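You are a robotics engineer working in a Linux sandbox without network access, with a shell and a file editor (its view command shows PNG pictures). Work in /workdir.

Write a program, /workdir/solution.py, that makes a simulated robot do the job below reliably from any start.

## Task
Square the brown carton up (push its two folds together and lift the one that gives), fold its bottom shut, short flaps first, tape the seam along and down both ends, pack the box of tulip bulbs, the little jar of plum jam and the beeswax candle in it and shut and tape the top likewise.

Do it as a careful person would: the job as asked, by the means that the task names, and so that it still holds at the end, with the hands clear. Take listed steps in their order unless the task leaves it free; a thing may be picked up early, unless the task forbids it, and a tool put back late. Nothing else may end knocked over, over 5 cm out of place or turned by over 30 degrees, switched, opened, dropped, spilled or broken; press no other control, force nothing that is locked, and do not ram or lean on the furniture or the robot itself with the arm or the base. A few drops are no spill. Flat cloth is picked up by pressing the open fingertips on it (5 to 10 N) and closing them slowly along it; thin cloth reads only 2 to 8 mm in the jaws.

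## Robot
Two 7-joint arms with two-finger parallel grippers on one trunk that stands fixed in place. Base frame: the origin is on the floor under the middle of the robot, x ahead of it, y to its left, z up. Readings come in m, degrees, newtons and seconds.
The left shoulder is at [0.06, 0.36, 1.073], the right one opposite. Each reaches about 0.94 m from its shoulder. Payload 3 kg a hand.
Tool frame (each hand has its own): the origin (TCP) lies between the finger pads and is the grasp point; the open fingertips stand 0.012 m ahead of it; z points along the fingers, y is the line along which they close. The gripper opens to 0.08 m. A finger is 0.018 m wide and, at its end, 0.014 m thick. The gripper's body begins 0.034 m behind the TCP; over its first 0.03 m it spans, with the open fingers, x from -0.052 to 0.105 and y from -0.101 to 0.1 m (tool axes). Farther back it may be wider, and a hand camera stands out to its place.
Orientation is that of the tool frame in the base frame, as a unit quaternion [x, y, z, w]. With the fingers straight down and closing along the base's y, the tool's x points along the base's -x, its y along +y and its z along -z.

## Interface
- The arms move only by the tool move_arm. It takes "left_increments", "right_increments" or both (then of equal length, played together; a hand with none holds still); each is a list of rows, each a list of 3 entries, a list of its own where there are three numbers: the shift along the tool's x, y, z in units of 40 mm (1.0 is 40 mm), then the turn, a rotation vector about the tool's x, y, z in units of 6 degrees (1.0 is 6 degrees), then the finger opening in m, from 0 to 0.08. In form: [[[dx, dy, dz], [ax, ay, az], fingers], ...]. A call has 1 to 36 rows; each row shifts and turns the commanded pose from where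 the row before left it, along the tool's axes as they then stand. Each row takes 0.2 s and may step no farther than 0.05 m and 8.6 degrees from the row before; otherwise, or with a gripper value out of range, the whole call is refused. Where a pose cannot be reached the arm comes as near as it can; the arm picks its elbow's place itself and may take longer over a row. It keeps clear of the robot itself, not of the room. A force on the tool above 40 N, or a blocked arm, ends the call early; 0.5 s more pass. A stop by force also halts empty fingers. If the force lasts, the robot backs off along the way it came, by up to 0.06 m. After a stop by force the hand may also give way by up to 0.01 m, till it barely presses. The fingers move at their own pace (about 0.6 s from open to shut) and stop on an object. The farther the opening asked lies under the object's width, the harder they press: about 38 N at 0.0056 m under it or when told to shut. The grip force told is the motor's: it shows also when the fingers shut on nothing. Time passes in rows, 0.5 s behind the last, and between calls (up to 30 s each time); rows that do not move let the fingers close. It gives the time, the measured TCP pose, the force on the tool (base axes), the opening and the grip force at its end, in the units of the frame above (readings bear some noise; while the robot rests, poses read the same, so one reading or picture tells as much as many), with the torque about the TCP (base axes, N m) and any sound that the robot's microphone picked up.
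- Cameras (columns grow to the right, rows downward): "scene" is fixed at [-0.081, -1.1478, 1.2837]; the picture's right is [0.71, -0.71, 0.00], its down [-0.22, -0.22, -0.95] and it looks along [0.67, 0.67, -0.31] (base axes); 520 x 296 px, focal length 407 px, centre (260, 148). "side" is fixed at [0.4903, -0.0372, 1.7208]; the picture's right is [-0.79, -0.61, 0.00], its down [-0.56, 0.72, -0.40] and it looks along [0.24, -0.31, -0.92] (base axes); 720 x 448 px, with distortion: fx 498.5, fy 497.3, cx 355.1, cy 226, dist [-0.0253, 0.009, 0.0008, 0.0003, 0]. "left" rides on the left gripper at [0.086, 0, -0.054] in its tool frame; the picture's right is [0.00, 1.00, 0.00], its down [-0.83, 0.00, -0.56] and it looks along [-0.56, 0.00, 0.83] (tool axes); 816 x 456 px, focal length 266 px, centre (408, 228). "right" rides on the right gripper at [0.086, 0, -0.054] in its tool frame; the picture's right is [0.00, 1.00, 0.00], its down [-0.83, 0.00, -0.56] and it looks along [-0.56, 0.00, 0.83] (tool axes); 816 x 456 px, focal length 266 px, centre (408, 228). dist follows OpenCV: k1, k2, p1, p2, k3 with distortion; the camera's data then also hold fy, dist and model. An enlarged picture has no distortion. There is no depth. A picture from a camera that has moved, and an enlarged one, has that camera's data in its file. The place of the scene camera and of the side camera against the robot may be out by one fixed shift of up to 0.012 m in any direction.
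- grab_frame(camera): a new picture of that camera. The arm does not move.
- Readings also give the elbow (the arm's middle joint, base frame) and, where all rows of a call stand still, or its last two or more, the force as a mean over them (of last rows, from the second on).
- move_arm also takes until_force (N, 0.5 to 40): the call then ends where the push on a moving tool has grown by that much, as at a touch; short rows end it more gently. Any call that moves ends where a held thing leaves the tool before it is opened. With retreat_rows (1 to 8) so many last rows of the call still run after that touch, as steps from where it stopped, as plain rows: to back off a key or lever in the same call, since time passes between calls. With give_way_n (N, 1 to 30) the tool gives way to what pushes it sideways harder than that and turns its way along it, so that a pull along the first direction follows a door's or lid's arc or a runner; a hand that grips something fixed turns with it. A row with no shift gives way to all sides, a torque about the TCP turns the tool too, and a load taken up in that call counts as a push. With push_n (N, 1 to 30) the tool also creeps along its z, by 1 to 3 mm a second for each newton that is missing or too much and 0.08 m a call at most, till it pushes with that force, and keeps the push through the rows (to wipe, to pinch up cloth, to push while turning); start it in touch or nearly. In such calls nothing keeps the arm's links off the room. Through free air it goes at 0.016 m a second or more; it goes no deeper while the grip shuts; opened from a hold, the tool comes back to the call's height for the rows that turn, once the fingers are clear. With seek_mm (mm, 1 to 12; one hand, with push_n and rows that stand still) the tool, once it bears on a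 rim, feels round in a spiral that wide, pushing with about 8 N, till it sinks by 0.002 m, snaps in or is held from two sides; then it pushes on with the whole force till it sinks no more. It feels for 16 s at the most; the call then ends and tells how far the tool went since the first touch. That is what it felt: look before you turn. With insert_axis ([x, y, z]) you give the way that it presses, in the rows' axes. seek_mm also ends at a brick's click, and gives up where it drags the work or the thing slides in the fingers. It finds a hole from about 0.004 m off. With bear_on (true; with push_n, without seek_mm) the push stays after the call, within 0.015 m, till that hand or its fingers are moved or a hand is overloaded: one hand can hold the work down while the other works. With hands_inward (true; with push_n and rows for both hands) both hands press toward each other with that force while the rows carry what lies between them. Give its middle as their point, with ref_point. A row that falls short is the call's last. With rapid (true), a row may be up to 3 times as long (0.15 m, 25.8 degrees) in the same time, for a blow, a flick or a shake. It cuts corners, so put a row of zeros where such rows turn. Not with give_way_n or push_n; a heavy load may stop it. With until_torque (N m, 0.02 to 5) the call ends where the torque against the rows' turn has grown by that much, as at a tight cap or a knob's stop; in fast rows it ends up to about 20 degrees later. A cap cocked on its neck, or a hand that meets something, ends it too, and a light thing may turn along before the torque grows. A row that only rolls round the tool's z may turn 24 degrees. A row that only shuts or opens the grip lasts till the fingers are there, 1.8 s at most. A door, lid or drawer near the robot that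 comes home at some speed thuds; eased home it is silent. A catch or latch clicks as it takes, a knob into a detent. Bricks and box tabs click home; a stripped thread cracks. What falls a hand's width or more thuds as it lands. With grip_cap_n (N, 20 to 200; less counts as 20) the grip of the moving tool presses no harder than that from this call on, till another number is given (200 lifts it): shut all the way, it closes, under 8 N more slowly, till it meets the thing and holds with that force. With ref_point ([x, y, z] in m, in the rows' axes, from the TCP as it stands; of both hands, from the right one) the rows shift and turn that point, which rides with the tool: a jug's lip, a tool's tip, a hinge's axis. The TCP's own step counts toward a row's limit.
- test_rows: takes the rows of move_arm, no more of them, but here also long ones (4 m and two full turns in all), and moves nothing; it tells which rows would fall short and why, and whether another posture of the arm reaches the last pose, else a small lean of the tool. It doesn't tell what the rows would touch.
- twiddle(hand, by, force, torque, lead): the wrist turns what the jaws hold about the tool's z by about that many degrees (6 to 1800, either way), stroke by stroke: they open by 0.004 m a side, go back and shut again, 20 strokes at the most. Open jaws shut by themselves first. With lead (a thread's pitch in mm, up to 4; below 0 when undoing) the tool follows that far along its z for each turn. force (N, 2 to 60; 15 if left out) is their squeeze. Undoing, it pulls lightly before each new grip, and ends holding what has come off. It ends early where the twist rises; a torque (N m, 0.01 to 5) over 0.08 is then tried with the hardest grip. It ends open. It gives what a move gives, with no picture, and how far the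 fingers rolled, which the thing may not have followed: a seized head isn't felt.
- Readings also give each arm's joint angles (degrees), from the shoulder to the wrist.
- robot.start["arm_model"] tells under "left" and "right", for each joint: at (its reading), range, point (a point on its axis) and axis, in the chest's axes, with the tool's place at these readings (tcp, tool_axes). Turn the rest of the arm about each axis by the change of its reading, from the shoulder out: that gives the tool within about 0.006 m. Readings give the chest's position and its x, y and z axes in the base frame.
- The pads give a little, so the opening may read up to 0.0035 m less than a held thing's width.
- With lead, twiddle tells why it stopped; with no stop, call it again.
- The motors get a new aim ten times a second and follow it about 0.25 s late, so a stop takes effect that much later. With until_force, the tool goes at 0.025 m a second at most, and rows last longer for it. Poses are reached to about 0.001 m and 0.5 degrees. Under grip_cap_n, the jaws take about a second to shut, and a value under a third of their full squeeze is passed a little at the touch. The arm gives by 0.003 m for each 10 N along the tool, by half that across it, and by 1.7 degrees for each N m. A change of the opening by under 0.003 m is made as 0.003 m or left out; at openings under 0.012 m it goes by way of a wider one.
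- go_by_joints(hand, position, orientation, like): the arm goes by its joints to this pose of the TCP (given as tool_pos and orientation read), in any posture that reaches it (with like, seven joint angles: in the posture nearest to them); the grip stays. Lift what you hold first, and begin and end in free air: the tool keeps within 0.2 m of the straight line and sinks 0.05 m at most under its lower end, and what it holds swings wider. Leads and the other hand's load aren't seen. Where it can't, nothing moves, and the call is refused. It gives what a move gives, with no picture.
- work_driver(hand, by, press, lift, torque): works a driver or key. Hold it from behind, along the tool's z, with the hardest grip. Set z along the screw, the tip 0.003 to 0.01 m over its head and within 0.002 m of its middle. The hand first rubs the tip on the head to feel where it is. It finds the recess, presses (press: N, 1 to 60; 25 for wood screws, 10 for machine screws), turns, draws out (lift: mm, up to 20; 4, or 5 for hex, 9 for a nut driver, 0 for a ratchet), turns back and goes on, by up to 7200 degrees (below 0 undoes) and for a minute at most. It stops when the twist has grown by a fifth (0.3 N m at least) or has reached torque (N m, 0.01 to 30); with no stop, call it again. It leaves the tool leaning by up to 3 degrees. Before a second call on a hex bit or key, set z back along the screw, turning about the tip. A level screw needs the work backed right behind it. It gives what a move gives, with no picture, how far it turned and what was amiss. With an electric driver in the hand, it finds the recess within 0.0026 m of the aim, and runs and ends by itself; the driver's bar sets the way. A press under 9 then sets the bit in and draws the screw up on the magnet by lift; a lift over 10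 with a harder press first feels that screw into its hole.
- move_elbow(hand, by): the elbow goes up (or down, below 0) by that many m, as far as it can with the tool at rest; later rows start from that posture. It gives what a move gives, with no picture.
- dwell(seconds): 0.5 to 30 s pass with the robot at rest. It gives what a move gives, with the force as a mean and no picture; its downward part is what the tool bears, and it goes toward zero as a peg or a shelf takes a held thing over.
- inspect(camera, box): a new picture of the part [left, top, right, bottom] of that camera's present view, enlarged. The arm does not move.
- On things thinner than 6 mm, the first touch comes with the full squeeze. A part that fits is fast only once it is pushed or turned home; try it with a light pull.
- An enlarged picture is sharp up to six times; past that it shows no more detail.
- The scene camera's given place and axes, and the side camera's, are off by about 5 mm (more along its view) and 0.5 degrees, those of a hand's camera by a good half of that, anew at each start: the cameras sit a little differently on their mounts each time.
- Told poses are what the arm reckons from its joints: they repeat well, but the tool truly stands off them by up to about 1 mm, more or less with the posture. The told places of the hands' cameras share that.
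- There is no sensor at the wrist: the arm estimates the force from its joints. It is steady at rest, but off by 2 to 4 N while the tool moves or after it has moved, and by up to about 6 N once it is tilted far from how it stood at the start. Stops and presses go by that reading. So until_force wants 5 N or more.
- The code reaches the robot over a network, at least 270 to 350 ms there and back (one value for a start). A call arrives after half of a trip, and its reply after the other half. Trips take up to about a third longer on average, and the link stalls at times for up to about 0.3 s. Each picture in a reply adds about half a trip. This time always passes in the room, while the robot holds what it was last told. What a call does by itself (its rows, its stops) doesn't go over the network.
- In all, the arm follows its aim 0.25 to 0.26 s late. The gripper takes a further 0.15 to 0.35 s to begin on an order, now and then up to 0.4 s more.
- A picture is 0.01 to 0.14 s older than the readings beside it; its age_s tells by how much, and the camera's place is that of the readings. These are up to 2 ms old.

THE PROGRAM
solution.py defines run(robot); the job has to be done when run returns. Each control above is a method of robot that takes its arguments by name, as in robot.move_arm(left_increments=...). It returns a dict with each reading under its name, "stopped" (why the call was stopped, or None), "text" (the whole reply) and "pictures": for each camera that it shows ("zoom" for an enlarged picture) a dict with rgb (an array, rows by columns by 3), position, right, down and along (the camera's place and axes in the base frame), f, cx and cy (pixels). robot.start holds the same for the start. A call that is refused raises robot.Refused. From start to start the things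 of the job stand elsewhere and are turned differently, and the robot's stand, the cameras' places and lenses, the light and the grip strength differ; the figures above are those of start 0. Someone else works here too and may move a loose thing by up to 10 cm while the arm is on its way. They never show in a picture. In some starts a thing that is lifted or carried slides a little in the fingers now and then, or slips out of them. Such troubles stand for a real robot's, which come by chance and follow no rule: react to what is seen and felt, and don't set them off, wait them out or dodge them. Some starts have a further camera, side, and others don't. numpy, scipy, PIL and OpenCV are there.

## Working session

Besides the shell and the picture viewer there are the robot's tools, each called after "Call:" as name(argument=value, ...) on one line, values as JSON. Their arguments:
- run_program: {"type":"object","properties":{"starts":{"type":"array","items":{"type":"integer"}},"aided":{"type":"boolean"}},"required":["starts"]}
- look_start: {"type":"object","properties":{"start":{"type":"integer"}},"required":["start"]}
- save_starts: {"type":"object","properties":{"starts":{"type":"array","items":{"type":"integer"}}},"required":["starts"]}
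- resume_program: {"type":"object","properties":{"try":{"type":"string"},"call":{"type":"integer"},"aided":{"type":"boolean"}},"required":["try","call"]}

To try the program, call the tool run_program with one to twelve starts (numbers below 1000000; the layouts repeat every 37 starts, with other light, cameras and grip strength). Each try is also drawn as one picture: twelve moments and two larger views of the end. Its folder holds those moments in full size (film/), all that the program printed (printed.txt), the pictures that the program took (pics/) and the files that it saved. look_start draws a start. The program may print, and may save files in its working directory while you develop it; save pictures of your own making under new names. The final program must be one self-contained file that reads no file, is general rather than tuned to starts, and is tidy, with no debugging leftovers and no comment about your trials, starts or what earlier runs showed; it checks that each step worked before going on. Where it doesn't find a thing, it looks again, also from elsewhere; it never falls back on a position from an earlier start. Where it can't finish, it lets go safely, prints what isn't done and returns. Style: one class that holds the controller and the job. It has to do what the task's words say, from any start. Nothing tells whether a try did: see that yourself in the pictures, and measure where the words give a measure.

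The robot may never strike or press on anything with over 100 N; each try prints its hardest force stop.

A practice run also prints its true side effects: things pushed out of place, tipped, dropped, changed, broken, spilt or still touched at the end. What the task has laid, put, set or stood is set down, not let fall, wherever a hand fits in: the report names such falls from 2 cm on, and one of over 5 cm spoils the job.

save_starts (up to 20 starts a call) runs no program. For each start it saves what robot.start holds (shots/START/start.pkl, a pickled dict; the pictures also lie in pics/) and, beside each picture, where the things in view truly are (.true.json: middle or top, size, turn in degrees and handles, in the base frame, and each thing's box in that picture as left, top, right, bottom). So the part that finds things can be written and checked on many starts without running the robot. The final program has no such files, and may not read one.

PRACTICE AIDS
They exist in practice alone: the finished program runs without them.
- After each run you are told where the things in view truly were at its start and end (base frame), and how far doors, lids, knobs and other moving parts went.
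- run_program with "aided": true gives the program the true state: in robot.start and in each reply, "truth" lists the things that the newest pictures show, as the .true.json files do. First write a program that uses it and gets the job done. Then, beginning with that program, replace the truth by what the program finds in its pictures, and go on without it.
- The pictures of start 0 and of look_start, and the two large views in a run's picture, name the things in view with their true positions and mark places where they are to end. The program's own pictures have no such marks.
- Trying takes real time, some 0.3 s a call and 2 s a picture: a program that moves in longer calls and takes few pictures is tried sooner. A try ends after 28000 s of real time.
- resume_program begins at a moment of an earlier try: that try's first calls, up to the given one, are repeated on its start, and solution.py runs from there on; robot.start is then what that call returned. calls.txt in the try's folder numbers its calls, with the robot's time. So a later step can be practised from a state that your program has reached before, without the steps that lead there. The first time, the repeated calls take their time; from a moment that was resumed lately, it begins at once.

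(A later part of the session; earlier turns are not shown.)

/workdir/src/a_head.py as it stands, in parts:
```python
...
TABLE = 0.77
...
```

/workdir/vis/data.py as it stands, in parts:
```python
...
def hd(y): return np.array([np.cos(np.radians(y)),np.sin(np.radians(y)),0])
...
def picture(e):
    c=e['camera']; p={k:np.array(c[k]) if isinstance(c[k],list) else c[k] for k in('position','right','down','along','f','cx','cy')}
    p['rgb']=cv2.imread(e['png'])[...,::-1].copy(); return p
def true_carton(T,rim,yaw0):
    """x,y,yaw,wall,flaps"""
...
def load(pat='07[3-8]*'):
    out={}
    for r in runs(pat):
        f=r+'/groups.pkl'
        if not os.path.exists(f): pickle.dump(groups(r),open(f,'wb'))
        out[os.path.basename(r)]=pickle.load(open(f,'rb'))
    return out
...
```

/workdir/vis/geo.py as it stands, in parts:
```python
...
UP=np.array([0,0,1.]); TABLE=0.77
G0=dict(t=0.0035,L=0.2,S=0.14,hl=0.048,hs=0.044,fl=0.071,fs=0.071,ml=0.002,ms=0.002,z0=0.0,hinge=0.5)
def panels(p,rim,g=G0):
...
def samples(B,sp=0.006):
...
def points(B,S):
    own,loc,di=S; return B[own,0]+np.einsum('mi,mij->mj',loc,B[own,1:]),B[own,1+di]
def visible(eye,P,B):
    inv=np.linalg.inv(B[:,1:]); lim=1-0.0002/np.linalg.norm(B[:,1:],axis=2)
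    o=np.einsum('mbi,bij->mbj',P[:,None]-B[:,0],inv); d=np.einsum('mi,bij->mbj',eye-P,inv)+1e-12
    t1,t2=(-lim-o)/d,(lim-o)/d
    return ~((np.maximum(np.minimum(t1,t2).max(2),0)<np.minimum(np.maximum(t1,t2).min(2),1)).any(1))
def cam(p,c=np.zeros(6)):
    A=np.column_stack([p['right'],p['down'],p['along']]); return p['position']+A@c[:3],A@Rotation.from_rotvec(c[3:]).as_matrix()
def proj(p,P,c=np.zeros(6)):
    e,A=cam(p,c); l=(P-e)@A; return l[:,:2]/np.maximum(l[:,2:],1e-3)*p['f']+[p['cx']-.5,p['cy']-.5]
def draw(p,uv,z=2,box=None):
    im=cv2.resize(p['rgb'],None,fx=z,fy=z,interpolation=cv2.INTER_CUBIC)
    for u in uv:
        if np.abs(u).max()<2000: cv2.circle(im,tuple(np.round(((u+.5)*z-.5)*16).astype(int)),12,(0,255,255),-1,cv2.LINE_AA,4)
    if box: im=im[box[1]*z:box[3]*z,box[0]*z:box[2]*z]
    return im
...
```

View /workdir/tmp/m.png

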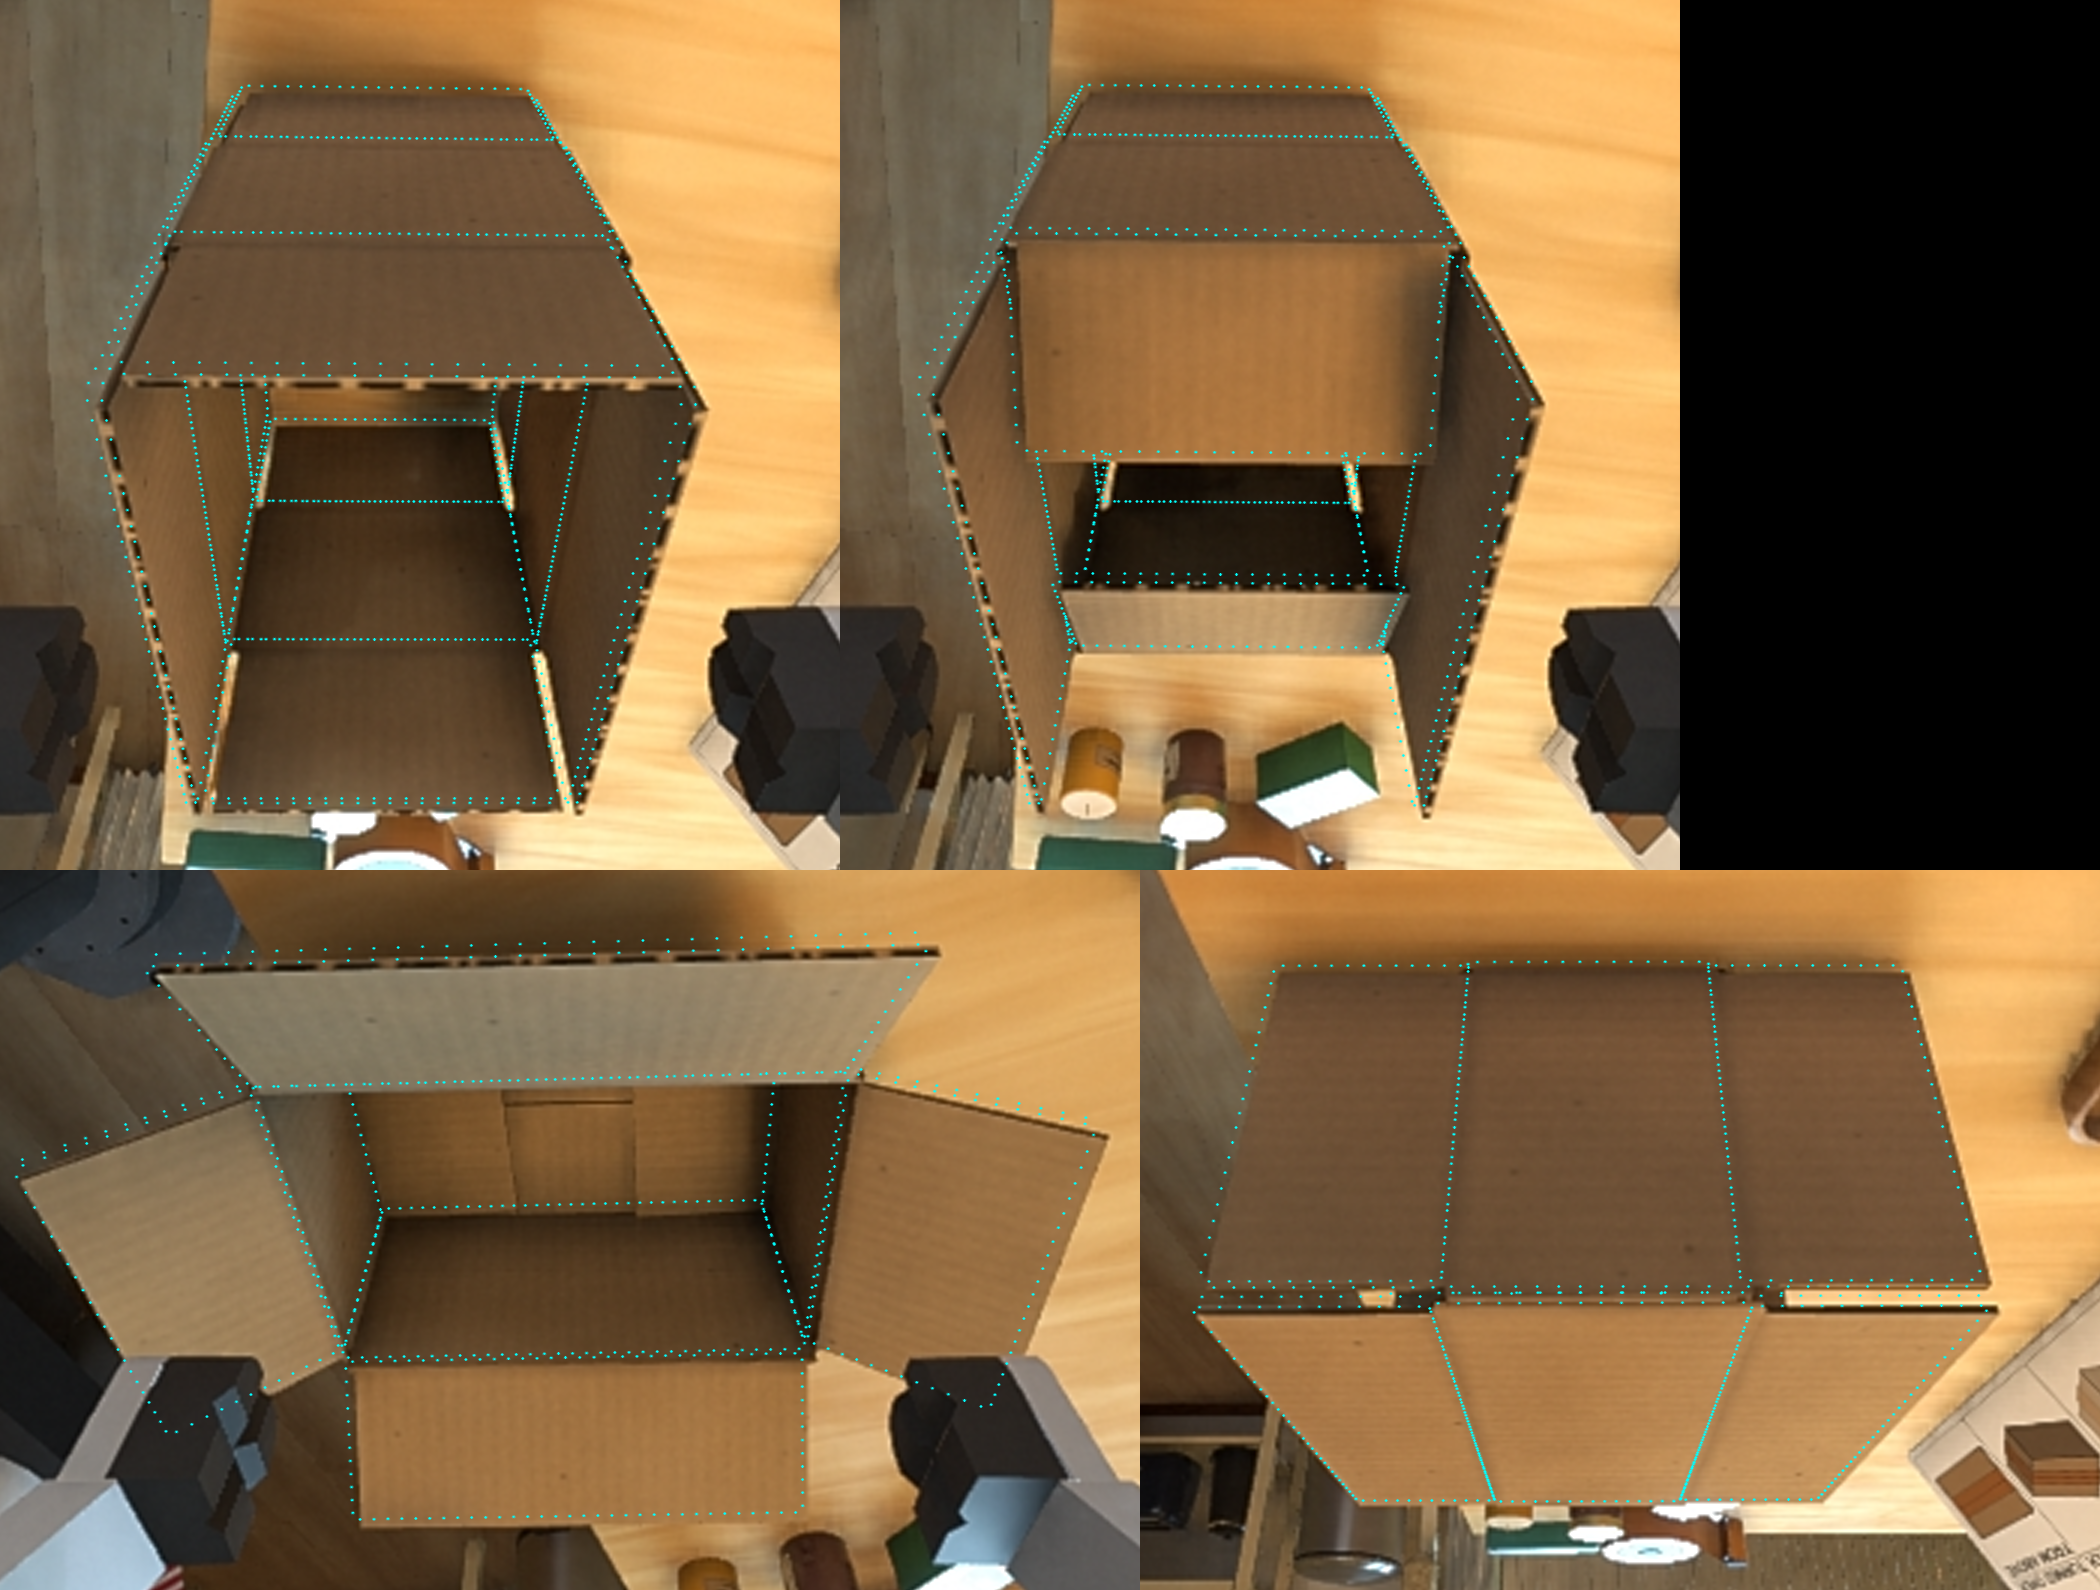

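```bash
cd /workdir/vis && cat > calib.py <<'E'
from geo import *
from scipy.ndimage import map_coordinates
def grads(rgb):
    L=np.log(cv2.GaussianBlur(rgb.astype(np.float32),(0,0),0.8)+20)
    C=L@np.array([[1/3,1/3,1/3],[1,-1,0],[.5,.5,-1]],np.float32).T
    return cv2.Sobel(C,-1,1,0,scale=1/8),cv2.Sobel(C,-1,0,1,scale=1/8)
def search(G,uv,nr,R):
    o=np.linspace(-R,R,int(R*8)+1); Q=(uv[:,None]+o[None,:,None]*nr[:,None]).astype(np.float32)
    gx,gy=[cv2.remap(g,Q[...,0],Q[...,1],cv2.INTER_LINEAR) for g in G]
    s=np.linalg.norm(gx*nr[:,None,:1]+gy*nr[:,None,1:],axis=2)
    pk=np.zeros_like(s,bool); pk[:,1:-1]=(s[:,1:-1]>=s[:,2:])&(s[:,1:-1]>s[:,:-2])
    q=s**2/(s**2+0.03**2); k=(q*pk*np.exp(-(o/R)**2)).argmax(1); i=np.arange(len(k))
    return Q[i,k],(q*pk)[i,k]
def fingermask(uv): return ~((uv[:,1]>290)&(np.abs(uv[:,0]-408)>80))&(uv[:,1]<420)&(uv[:,1]>3)&(uv[:,0]>3)&(uv[:,0]<812)
def prep(run,G):
    out=[]
    for g in G:
        if 'true_carton' not in g[0]['who'] and 'find_all' not in g[0]['who'] or g[0]['held']: continue
        tr=true_carton(g[0]['Tnow'],g[0]['rim'],g[0]['yaw'])
        if tr is None: continue
        for e in g:
            p=picture(e)
            if p['along'][2]>-0.6: continue
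            out.append(dict(p={k:v for k,v in p.items() if k!='rgb'},G=grads(p['rgb']),tr=tr,rim=e['rim'],h=e['cam']))
    return out
def fit(V,g,names,c):
    x=np.r_[c,[g[k] for k in names]]
    for R in(6,4,3,2,2):
        obs=[]; gg=dict(g,**dict(zip(names,x[12:])))
        for v in V:
            B=panels(v['tr'],v['rim'],gg); S=samples(B,0.006); P,T=points(B,S); cc=x[:6] if v['h']=='left' else x[6:12]
            uv=proj(v['p'],P,cc); m=visible(cam(v['p'],cc)[0],P,B)&fingermask(uv)&(np.arange(len(P))%2==0)
            if m.sum()<20: continue
            d=proj(v['p'],P[m]+T[m]*0.01,cc)-uv[m]; nr=np.c_[-d[:,1],d[:,0]]/np.linalg.norm(d,axis=1)[:,None]
            q,w=search(v['G'],uv[m],nr,R); obs.append((v,[s[m] for s in S],q,nr,w))
        def res(x):
            gg=dict(g,**dict(zip(names,x[12:]))); r=[]
            for v,S,q,nr,w in obs:
                P,_=points(panels(v['tr'],v['rim'],gg),S); r.append(w*((proj(v['p'],P,x[:6] if v['h']=='left' else x[6:12])-q)*nr).sum(1))
            return np.concatenate(r)
        s=least_squares(res,x,loss='cauchy',f_scale=R/3,x_scale=np.r_[[.001]*12,[1 if k=='hinge' else .001 for k in names]],max_nfev=5); x=s.x
    return x,np.median(np.abs(s.fun))
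if __name__=='__main__':
    D=load(); np.set_printoptions(suppress=True,precision=2,linewidth=200)
    names=['t','L','S','hl','hs','fl','fs','ml','ms','hinge']; print(names)
    for run in sys.argv[1:]:
        V=prep(run,D[run]); x,_=fit(V,G0,[],np.zeros(12)); x,r=fit(V,G0,names,x)
        print(run,len(V),'L',x[:3]*1000,np.degrees(x[3:6]),'R',x[6:9]*1000,np.degrees(x[9:12]),x[12:]*1000,'%.2f'%r,flush=True)
E
export OMP_NUM_THREADS=1; time (python3 calib.py 078_start5 078_start10 076_start0 > o1 & python3 calib.py 078_start8 078_start11 077_start9 >o2; wait); cat o1 o2
```

```text
['t', 'L', 'S', 'hl', 'hs', 'fl', 'fs', 'ml', 'ms', 'hinge']
078_start5 45 L [-3.34 -3.08  2.4 ] [ 0.06  0.1  -0.06] R [-5.33  1.34  8.36] [ 0.07  0.5  -0.29] [  2.3  201.01 140.99  48.05  43.68  71.09  71.32   3.61   3.54 281.79] 0.38
078_start10 45 L [-1.    0.11 -0.88] [-0.18  0.2   0.23] R [-1.92 -0.51  1.3 ] [ 0.43 -0.31 -0.03] [  2.66 200.84 140.34  47.91  43.75  71.07  71.22   3.55   3.36 397.57] 0.41
076_start0 43 L [ 1.57 -2.23 -0.63] [0.14 0.41 0.22] R [-1.18 -1.62 -3.91] [-0.29 -0.1  -0.03] [  2.52 201.   140.94  47.96  43.86  71.1   71.13   3.43   3.37 446.26] 0.42
['t', 'L', 'S', 'hl', 'hs', 'fl', 'fs', 'ml', 'ms', 'hinge']
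078_start8 54 L [0.5  1.28 2.29] [0.25 0.08 0.2 ] R [-0.    1.36 -5.  ] [-0.17  0.1   0.06] [  2.59 201.48 141.06  47.72  43.68  71.14  71.28   3.5    3.15 404.37] 0.40
078_start11 45 L [ 2.25 -3.36 -2.96] [-0.11 -0.11 -0.09] R [0.25 1.67 7.26] [ 0.23 -0.22  0.23] [  2.78 201.2  140.74  47.9   43.21  71.11  71.64   3.55   3.45 344.12] 0.37
077_start9 43 L [-1.57 -2.43  3.93] [ 0.15 -0.12  0.22] R [-2.08  0.72  1.25] [-0.04  0.17 -0.12] [  2.8  200.77 140.84  47.76  43.76  71.07  71.24   3.32   3.38 379.29] 0.41
real	1m7.408s
user	2m6.512s
sys	0m1.910s
```

```bash
cd /workdir/vis && cat > pad.py <<'E'
from calib import *
D=load()
C={'078_start5':([-3.34,-3.08,2.4,0.06,0.1,-0.06],[-5.33,1.34,8.36,0.07,0.5,-0.29]),'078_start10':([-1,.11,-.88,-.18,.2,.23],[-1.92,-.51,1.3,.43,-.31,-.03]),'076_start0':([1.57,-2.23,-.63,.14,.41,.22],[-1.18,-1.62,-3.91,-.29,-.1,-.03]),
'078_start8':([.5,1.28,2.29,.25,.08,.2],[0,1.36,-5,-.17,.1,.06]),'078_start11':([2.25,-3.36,-2.96,-.11,-.11,-.09],[.25,1.67,7.26,.23,-.22,.23]),'077_start9':([-1.57,-2.43,3.93,.15,-.12,.22],[-2.08,.72,1.25,-.04,.17,-.12])}
def corr(run,h): c=np.array(C[run][h=='right']); return np.r_[c[:3]/1000,np.radians(c[3:])]
al=np.array([-0.562,0,0.827]); al/=np.linalg.norm(al); rt=np.array([0,1.,0])
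NOM=dict(position=np.array([0.086,0,-0.0543]),right=rt,down=np.cross(al,rt),along=al,f=266,cx=408,cy=228)
if __name__=='__main__':
    ims=[]
    for run in('078_start5','076_start0'):
        E=[e for g in D[run] for e in g if e['cam']=='right' and 'find_thing' in e['who'] and e['things'] and not e['held']]
        P=np.array([picture(e)['rgb'] for e in E[-8:-2]]); im=np.median(P,0).astype(np.uint8)
        B=np.array([[[0,s*0.047,0.0],[0.009,0,0],[0,0.007,0],[0,0,0.012]] for s in(-1,1)]); Q,_=points(B,samples(B,0.001))
        uv=proj(NOM,Q,corr(run,'right')); p=dict(rgb=(255*(im/255.)**0.6).astype(np.uint8))
        ims.append(np.hstack([draw(p,uv,7,(220,285,350,395)),draw(p,uv,7,(470,285,600,395))]))
    cv2.imwrite('/workdir/tmp/m.png',np.vstack(ims)[...,::-1])
E
python3 pad.py
```

```text
(no output)
```

View /workdir/tmp/m.png

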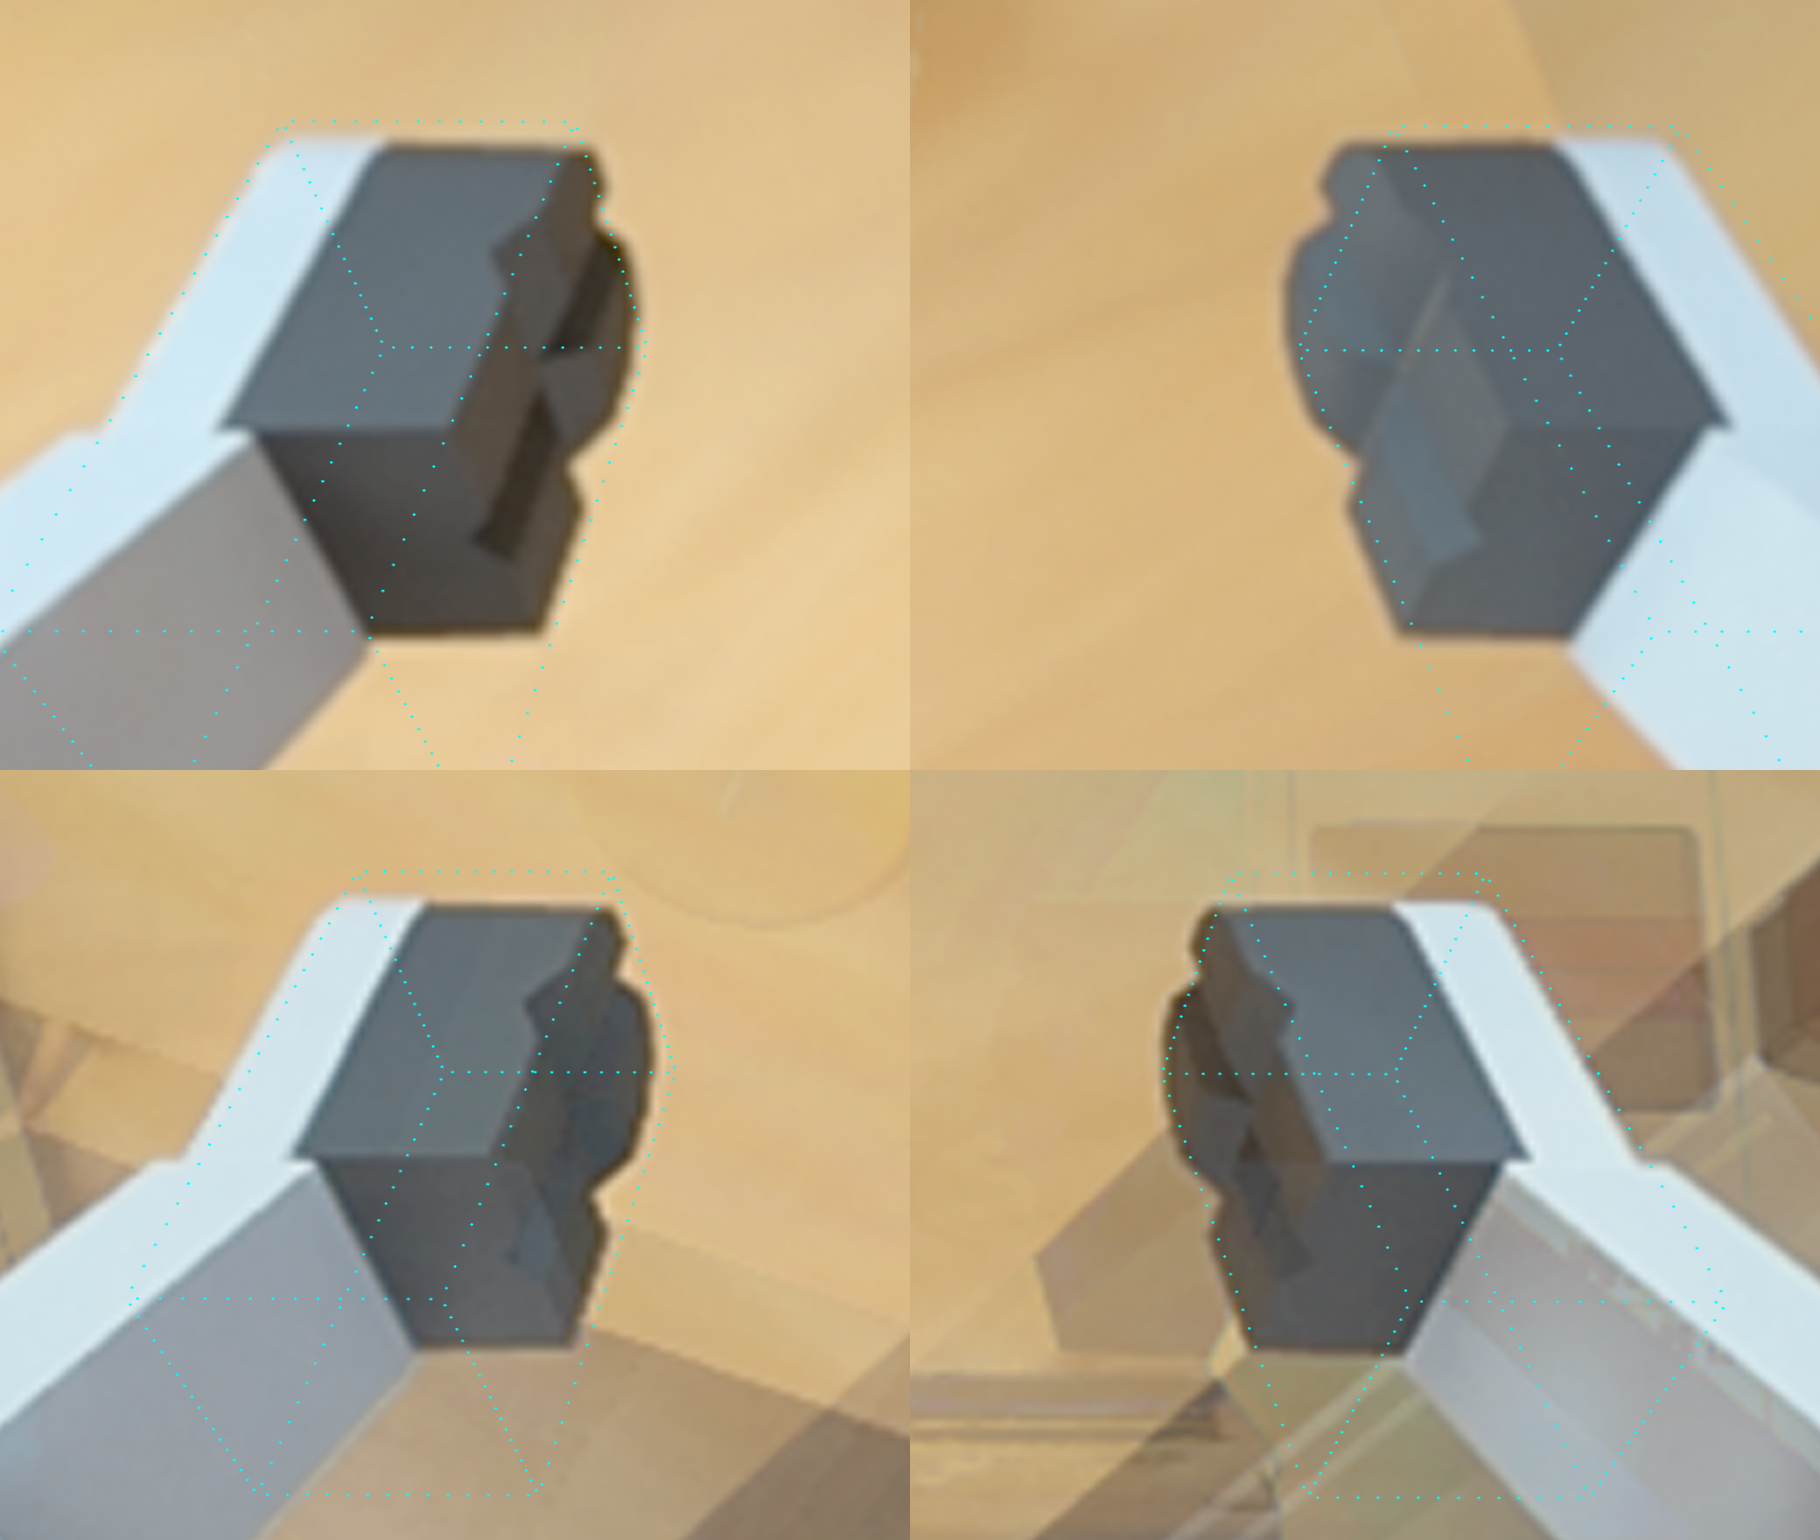

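```bash
cd /workdir/vis && cat > pad2.py <<'E'
from pad import *
def outline(g):
    x,y0,y1,y2,z0,z1=g; V=[[(x,y0,z1),(x,y1,z1)],[(x,y1,z1),(x,y1,z0)],[(x,y2,z0),(-x,y2,z0)],[(-x,y2,z0),(-x,y0,z0)],[(-x,y0,z0),(-x,y0,z0+0.006)]]
    V=np.array(V); V=np.vstack([V,V*[1,-1,1]]); t=np.linspace(.15,.85,8)
    return (V[:,None,0]+t[:,None]*(V[:,1]-V[:,0])[:,None]).reshape(-1,3),np.repeat(V[:,1]-V[:,0],8,0)
def fitgen(V,f,x,Rs):
    for R in Rs:
        obs=[]
        for v in V:
            g,c=f(x,v); P,T=outline(g); uv=proj(NOM,P,c); d=proj(NOM,P+T*.01,c)-uv; nr=np.c_[-d[:,1],d[:,0]]/np.linalg.norm(d,axis=1)[:,None]
            obs.append((v,nr,*search(v['G'],uv,nr,R)))
        def res(x): return np.concatenate([w*((proj(NOM,outline(f(x,v)[0])[0],f(x,v)[1])-q)*nr).sum(1) for v,nr,q,w in obs])
        s=least_squares(res,x,loss='cauchy',f_scale=R/3,x_scale=.001); x=s.x
    return x,np.median(abs(s.fun))
np.set_printoptions(suppress=True,precision=2,linewidth=200)
V={}
for run in C:
    for h in('left','right'):
        E=[e for g in D[run] for e in g if e['cam']==h and (e['who'][0]=='find_all' or e['n'] in (0,))]+[e for g in D[run] for e in g if e['cam']==h and len(g)==2 and e['rim']==0.167][:1]
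        V[run,h]=[dict(G=grads(picture(e)['rgb']),c=corr(run,h)) for e in E]
g,r=fitgen(sum(V.values(),[]),lambda x,v:(x,v['c']),np.array([.0088,.04,.0497,.048,-.0035,.011]),(4,3,2,2)); print(g*1000,r)
for k,v in V.items():
    c=v[0]['c']; Z=0.093
    eq=c[:3]+Z*np.array([c[4],-c[3],0])
    for w in v:
        x,r=fitgen([w],lambda x,v:(g,np.r_[x,0,0,0]),eq.copy(),(4,3,2,2)); print(k,eq*1000,(x-eq)*1000,'%.2f'%r)
E
python3 pad2.py
```

```text
[ 7.64 39.02 49.69 47.11 -5.47 10.8 ] 0.22039131009717228
('078_start5', 'left') [-3.18 -3.18  2.4 ] [0.83 1.33 0.98] 0.25
('078_start5', 'left') [-3.18 -3.18  2.4 ] [0.74 1.29 0.77] 0.27
('078_start5', 'right') [-4.52  1.23  8.36] [ 0.95  0.4  -1.71] 0.46
('078_start5', 'right') [-4.52  1.23  8.36] [ 1.15  0.72 -1.38] 0.28
('078_start10', 'left') [-0.68  0.4  -0.88] [ 1.71 -0.7   0.76] 0.26
('078_start10', 'left') [-0.68  0.4  -0.88] [ 1.61 -0.87  0.42] 0.27
('078_start10', 'right') [-2.42 -1.21  1.3 ] [-0.19  0.43  0.59] 0.30
('078_start10', 'right') [-2.42 -1.21  1.3 ] [-0.14  0.26  0.3 ] 0.23
('076_start0', 'left') [ 2.24 -2.46 -0.63] [1.08 0.   0.91] 0.30
('076_start0', 'left') [ 2.24 -2.46 -0.63] [ 0.9  -0.06  0.74] 0.25
('076_start0', 'left') [ 2.24 -2.46 -0.63] [ 1.08 -0.07  0.93] 0.23
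('076_start0', 'right') [-1.34 -1.15 -3.91] [0.62 0.25 0.61] 0.47
('076_start0', 'right') [-1.34 -1.15 -3.91] [0.57 0.29 0.64] 0.39
('076_start0', 'right') [-1.34 -1.15 -3.91] [0.69 0.3  0.77] 0.49
('078_start8', 'left') [0.63 0.87 2.29] [ 0.21 -1.09 -1.61] 0.18
('078_start8', 'left') [0.63 0.87 2.29] [ 0.22 -1.08 -1.64] 0.22
('078_start8', 'left') [0.63 0.87 2.29] [ 0.19 -1.08 -1.65] 0.14
('078_start8', 'left') [0.63 0.87 2.29] [ 0.18 -1.27 -1.19] 0.14
('078_start8', 'right') [ 0.16  1.64 -5.  ] [0.49 0.25 0.79] 0.22
('078_start8', 'right') [ 0.16  1.64 -5.  ] [0.51 0.1  0.32] 0.23
('078_start8', 'right') [ 0.16  1.64 -5.  ] [0.5  0.23 0.75] 0.25
('078_start8', 'right') [ 0.16  1.64 -5.  ] [0.53 0.12 0.44] 0.24
('078_start11', 'left') [ 2.07 -3.18 -2.96] [-0.82  1.13  0.98] 0.18
('078_start11', 'left') [ 2.07 -3.18 -2.96] [-1.21  1.4   1.6 ] 0.44
('078_start11', 'right') [-0.11  1.3   7.26] [-0.23 -0.05  0.25] 0.25
('078_start11', 'right') [-0.11  1.3   7.26] [-0.06  0.18  0.61] 0.45
('077_start9', 'left') [-1.76 -2.67  3.93] [0.51 1.06 1.33] 0.20
('077_start9', 'left') [-1.76 -2.67  3.93] [0.35 1.25 1.54] 0.59
('077_start9', 'right') [-1.8   0.78  1.25] [0.19 0.12 0.38] 0.32
('077_start9', 'right') [-1.8   0.78  1.25] [0.27 0.17 0.48] 0.29
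```

```bash
cd /workdir && cp solution.py tmp/solution_078.py && cat > solution.py <<'E'
import numpy as np
from scipy.spatial.transform import Rotation as R
def run(robot):
    def show(st,h,p):
        P=np.array(st[h+'_tool_pos']); Q=R.from_quat(st[h+'_orientation']).as_matrix()
        print(h,np.round(P,4),np.round(Q.T@(p['position']-P)*1000,1),np.round(Q.T@p['along'],4))
    for h in('left','right'): show(robot.start,h,robot.start['pictures'][h])
    z=[[0,0,0],[0,0,0],0.08]
    for rows in ([z],[[[-0.5,0,0],[0,0.5,1],0.08]]*5+[z]):
        st=robot.move_arm(left_increments=rows,right_increments=rows)
        for h in('left','right'): show(st,h,robot.grab_frame(camera=h)['pictures'][h])
E
```

```text
(no output)
```

Call:
run_program(starts=[21], aided=true)

```text
start 21: the program ran to its end; ended at 6 s after 6 calls; force stops 0; side effects: none; picture: runs/079_start21/film.png
truly, at the start (base frame, m): brown carton middle [0.69, -0.23, 0.772], turned -90.0 degrees; box of tulip bulbs middle [0.603, 0.015, 0.791], turned -121.0 degrees; brown carton inside top [0.648, -0.23, 0.843], turned -90.0 degrees; little jar of plum jam middle [0.69, -0.545, 0.804], turned -90.0 degrees; beeswax candle middle [0.73, -0.05, 0.797], turned -90.0 degrees; brown carton right bottom flap middle [0.611, -0.4, 0.774], turned to -0.0 degrees (shut 90.0, open 0.0); brown carton back bottom flap middle [0.607, -0.37, 0.781], turned to 0.0 degrees (shut 90.0, open 0.0); brown carton left bottom flap middle [0.611, -0.2, 0.778], turned to 0.0 degrees (shut 90.0, open 0.0); brown carton front bottom flap middle [0.607, -0.23, 0.772], turned to 0.0 degrees (shut 90.0, open 0.0); brown carton back wall middle [0.69, -0.37, 0.781], turned to 178.0 degrees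 (shut 90.0, open 0.0); brown carton left wall middle [0.69, -0.2, 0.778], turned to 2.0 degrees (shut 90.0, open 0.0)
truly, at the end (base frame, m): brown carton middle [0.69, -0.23, 0.772], turned -90.0 degrees; box of tulip bulbs middle [0.603, 0.015, 0.791], turned -121.0 degrees; brown carton inside top [0.648, -0.23, 0.843], turned -90.0 degrees; little jar of plum jam middle [0.69, -0.545, 0.804], turned -90.0 degrees; beeswax candle middle [0.73, -0.05, 0.797], turned -90.0 degrees; brown carton right bottom flap middle [0.611, -0.4, 0.774], turned to -0.0 degrees (shut 90.0, open 0.0); brown carton back bottom flap middle [0.607, -0.37, 0.781], turned to 0.0 degrees (shut 90.0, open 0.0); brown carton left bottom flap middle [0.611, -0.2, 0.778], turned to 0.0 degrees (shut 90.0, open 0.0); brown carton left wall middle [0.69, -0.2, 0.778], turned to 2.0 degrees (shut 90.0, open 0.0); brown carton back wall middle [0.69, -0.37, 0.781], turned to 178.0 degrees (shut 90.0, open 0.0); brown carton front bottom flap middle [0.607, -0.23, 0.772], turned to 0.0 degrees (shut 90.0, open 0.0); brown carton left top flap middle [0.77, -0.2, 0.778], turned to 0.0 degrees (shut 90.0, open 0.0); teal tape gun middle [0.731, -0.675, 0.799], turned 0.0 degrees; brown carton back top flap middle [0.774, -0.37, 0.781], turned to 0.0 degrees (shut 90.0, open 0.0); brown carton front top flap middle [0.774, -0.23, 0.772], turned to 0.0 degrees (shut 90.0, open 0.0); arm rest board middle [0.635, -0.475, 0.66], turned 180.0 degrees
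truly, parts that move: brown carton right bottom flap turns from 90 (shut) to 0 (open) degrees: -0 at the start, -0 to -0 on the way, -0 at the end; brown carton back bottom flap turns from 90 (shut) to 0 (open) degrees: 0 at the start, 0 to 0 on the way, 0 at the end; brown carton left bottom flap turns from 90 (shut) to 0 (open) degrees: 0 at the start, 0 to 0 on the way, 0 at the end; brown carton front bottom flap turns from 90 (shut) to 0 (open) degrees: 0 at the start, 0 to 0 on the way, 0 at the end; brown carton back wall turns from 90 (shut) to 0 (open) degrees: 178 at the start, 178 to 178 on the way, 178 at the end; brown carton left wall turns from 90 (shut) to 0 (open) degrees: 2 at the start, 2 to 2 on the way, 2 at the end; brown carton left top flap turns from 90 (shut) to 0 (open) degrees: 0 at the start, 0 to 0 on the way, 0 at the end; brown carton back top flap turns from 90 (shut) to 0 (open) degrees: 0 at the start, 0 to 0 on the way, 0 at the end
left [0.4807 0.0579 1.0259] [ 88.2   0.2 -54. ] [-5.621e-01 -2.000e-04  8.271e-01]
right [ 0.4606 -0.4719  1.0991] [ 85.9  -0.5 -54.3] [-5.616e-01  3.000e-04  8.275e-01]
left [0.4807 0.0579 1.0259] [ 88.2   0.2 -54. ] [-5.621e-01 -2.000e-04  8.271e-01]
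right [ 0.4606 -0.4719  1.0992] [ 85.9  -0.5 -54.2] [-5.616e-01  3.000e-04  8.275e-01]
left [0.5767 0.0379 1.015 ] [ 87.9  -1.1 -53.3] [-5.628e-01  2.000e-04  8.266e-01]
right [ 0.5567 -0.4925  1.0883] [ 86.1  -0.3 -54.4] [-0.5628  0.0009  0.8266]
```

```bash
cd /workdir/vis && cat > tcpchk.py <<'E'
from pad import *
import re
np.set_printoptions(suppress=True,precision=2,linewidth=200)
G1=dict(t=0.0028,L=0.2008,S=0.1407,hl=0.048,hs=0.0438,fl=0.0711,fs=0.0712,ml=0.0035,ms=0.0034,z0=0.0,hinge=0.4)
A0=np.column_stack([NOM[k] for k in('right','down','along')])
for run in sys.argv[1:]:
    last={}; at={}
    for l in open('/workdir/runs/%s/log.txt'%run):
        m=re.match(r'#(\d+)',l)
        if not m: continue
        for h,p in re.findall(r'\|([LR]) p\(([^)]*)\)',l): last[h]=np.array(p.split(),float)/1000
        at[int(m.group(1))]=dict(last)
    ds={'left':[],'right':[]}
    for g in D[run]:
        for e in g:
            c=e['camera']; A=np.column_stack([c[k] for k in('right','down','along')]); Rt=A@A0.T
            p=at[e['n']].get(e['cam'][0].upper())
            if p is None: continue
            new=p+Rt@NOM['position']; d=new-c['position']
            if np.linalg.norm(d)<0.005: ds[e['cam']].append(d); c['position']=list(new)
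    V=prep(run,D[run]); x,r=fit(V,G1,[],np.r_[corr(run,'left'),corr(run,'right')])
    for h,c in(('left',x[:6]),('right',x[6:])):
        eq=lambda c:(c[:3]+0.093*np.array([c[4],-c[3],0]))*1000
        print(run,h,'shift mean',np.mean(ds[h],0)*1000,'sd',np.std(ds[h],0)*1000,'eq new-old',eq(c)-eq(corr(run,h)),'res %.3f'%r)
E
export OMP_NUM_THREADS=1; (python3 tcpchk.py 078_start5 078_start10 076_start0 > o1 & python3 tcpchk.py 078_start8 078_start11 077_start9 >o2; wait); cat o1 o2
```

```text
078_start5 left shift mean [-0.57  1.16  0.2 ] sd [0.33 0.3  0.34] eq new-old [0.92 0.74 0.13] res 0.432
078_start5 right shift mean [-0.3  -0.33  0.02] sd [0.34 0.41 0.4 ] eq new-old [-0.06  0.18 -0.08] res 0.432
078_start10 left shift mean [-1.78  0.27  0.34] sd [0.35 0.29 0.39] eq new-old [ 1.72 -0.55 -0.09] res 0.458
078_start10 right shift mean [ 0.34 -0.52 -0.13] sd [0.46 0.37 0.4 ] eq new-old [-0.18  0.18 -0.31] res 0.458
076_start0 left shift mean [-1.39 -0.16  0.12] sd [0.39 0.39 0.37] eq new-old [ 0.89 -0.5  -0.02] res 0.432
076_start0 right shift mean [ 0.37 -0.21  0.09] sd [0.35 0.39 0.32] eq new-old [-0.05  0.4   0.15] res 0.432
078_start8 left shift mean [-0.29 -1.63  0.17] sd [0.37 0.43 0.38] eq new-old [-0.51 -1.79 -0.89] res 0.441
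078_start8 right shift mean [ 0.51  0.25 -0.1 ] sd [0.38 0.4  0.35] eq new-old [0.15 0.36 0.25] res 0.441
078_start11 left shift mean [1.56 0.6  0.38] sd [0.36 0.31 0.44] eq new-old [-1.18  0.78  0.45] res 0.408
078_start11 right shift mean [-0.55  0.37 -0.21] sd [0.33 0.44 0.4 ] eq new-old [ 0.11  0.08 -0.03] res 0.408
077_start9 left shift mean [0.41 0.95 0.23] sd [0.37 0.36 0.41] eq new-old [-0.24  0.63  0.28] res 0.436
077_start9 right shift mean [-0.31 -0.05 -0.12] sd [0.37 0.44 0.34] eq new-old [ 0.08  0.02 -0.4 ] res 0.436
```

```bash
cd /workdir/vis && cat > col.py <<'E'
from geo import *
import matplotlib; matplotlib.use('Agg'); import matplotlib.pyplot as plt
D=load(); rng=np.random.default_rng(0)
def chroma(rgb):
    L=np.log(cv2.GaussianBlur(rgb.astype(np.float32),(0,0),1.2)+10); return np.dstack([L[...,0]-L[...,1],L[...,1]-L[...,2],L.mean(2)])
def at(p,C,P):
    uv=proj(p,P); m=(uv[:,0]>0)&(uv[:,0]<815)&(uv[:,1]>0)&(uv[:,1]<290)&((P-p['position'])@p['along']>0.03); uv=uv[m].astype(int); return C[uv[:,1],uv[:,0]]
grid=np.array([(x,y,TABLE) for x in np.arange(.54,.86,.01) for y in np.arange(-.79,.14,.01)])
S={}; meds=[]
V=[(e,picture(e)) for G in D.values() for g in G for e in g if e['who'][0] in('find_all','find_thing') and (e['rim'] is None or 'find_thing' in e['who'])]
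for e,p in V:
    C=chroma(p['rgb']); tb=at(p,C,grid)
    if len(tb)<30: continue
    ref=np.median(tb[tb[:,2]>=np.percentile(tb[:,2],65)],0); meds.append(ref)
    T=e['truth']; g=grid.copy()
    for k,r in(("box of tulip bulbs",.1),("little jar of plum jam",.1),("beeswax candle",.09),("teal tape gun",.2),("brown carton",.3)):
        if k in e['T']: g=g[np.linalg.norm(g[:,:2]-e['T'][k]['centre'][:2],axis=1)>r]
    x=at(p,C,g)-ref; S.setdefault('table',[]).append(x[rng.permutation(len(x))[:60]])
    for k,t in T.items():
        c=np.array(t.get('centre',[0,0,0])); u=rng.uniform(-1,1,(30,3))
        if k=="beeswax candle": P=c+u*[.014,.014,.02]
        elif k=="little jar of plum jam": P=c+u*[.016,.016,.028]
        elif k=="box of tulip bulbs": P=c+u[:,:1]*hd(t['yaw'])*.04+u[:,1:2]*hd(t['yaw']+90)*.02+u[:,2:]*UP*.016
        elif k=="teal tape gun": P=c+(u[:,:1]*.05-.09)*hd(t['yaw'])+(u[:,1:2]*.006-.017)*hd(t['yaw']+90)
        elif k=="brown carton" and e['rim'] is None: P=c+u[:,:1]*hd(t['yaw'])*.09+u[:,1:2]*hd(t['yaw']+90)*.1
        else: continue
        S.setdefault(k,[]).append(at(p,C,P)-ref)
fig,ax=plt.subplots(1,2,figsize=(15,7))
for k,v in S.items():
    v=np.vstack(v); ax[0].plot(v[:,0],v[:,1],'.',ms=1.5,label=k); ax[1].plot(v[:,2],v[:,1],'.',ms=1.5)
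ax[0].legend(markerscale=8); ax[0].grid(); ax[1].grid(); plt.tight_layout(); plt.savefig('/workdir/tmp/m.png',dpi=90)
print(np.percentile(meds,[0,10,50,90,100],axis=0))
E
python3 col.py
```

```text
Traceback (most recent call last):
  File "/workdir/vis/col.py", line 2, in <module>
    import matplotlib; matplotlib.use('Agg'); import matplotlib.pyplot as plt
    ^^^^^^^^^^^^^^^^^
ModuleNotFoundError: No module named 'matplotlib'
```

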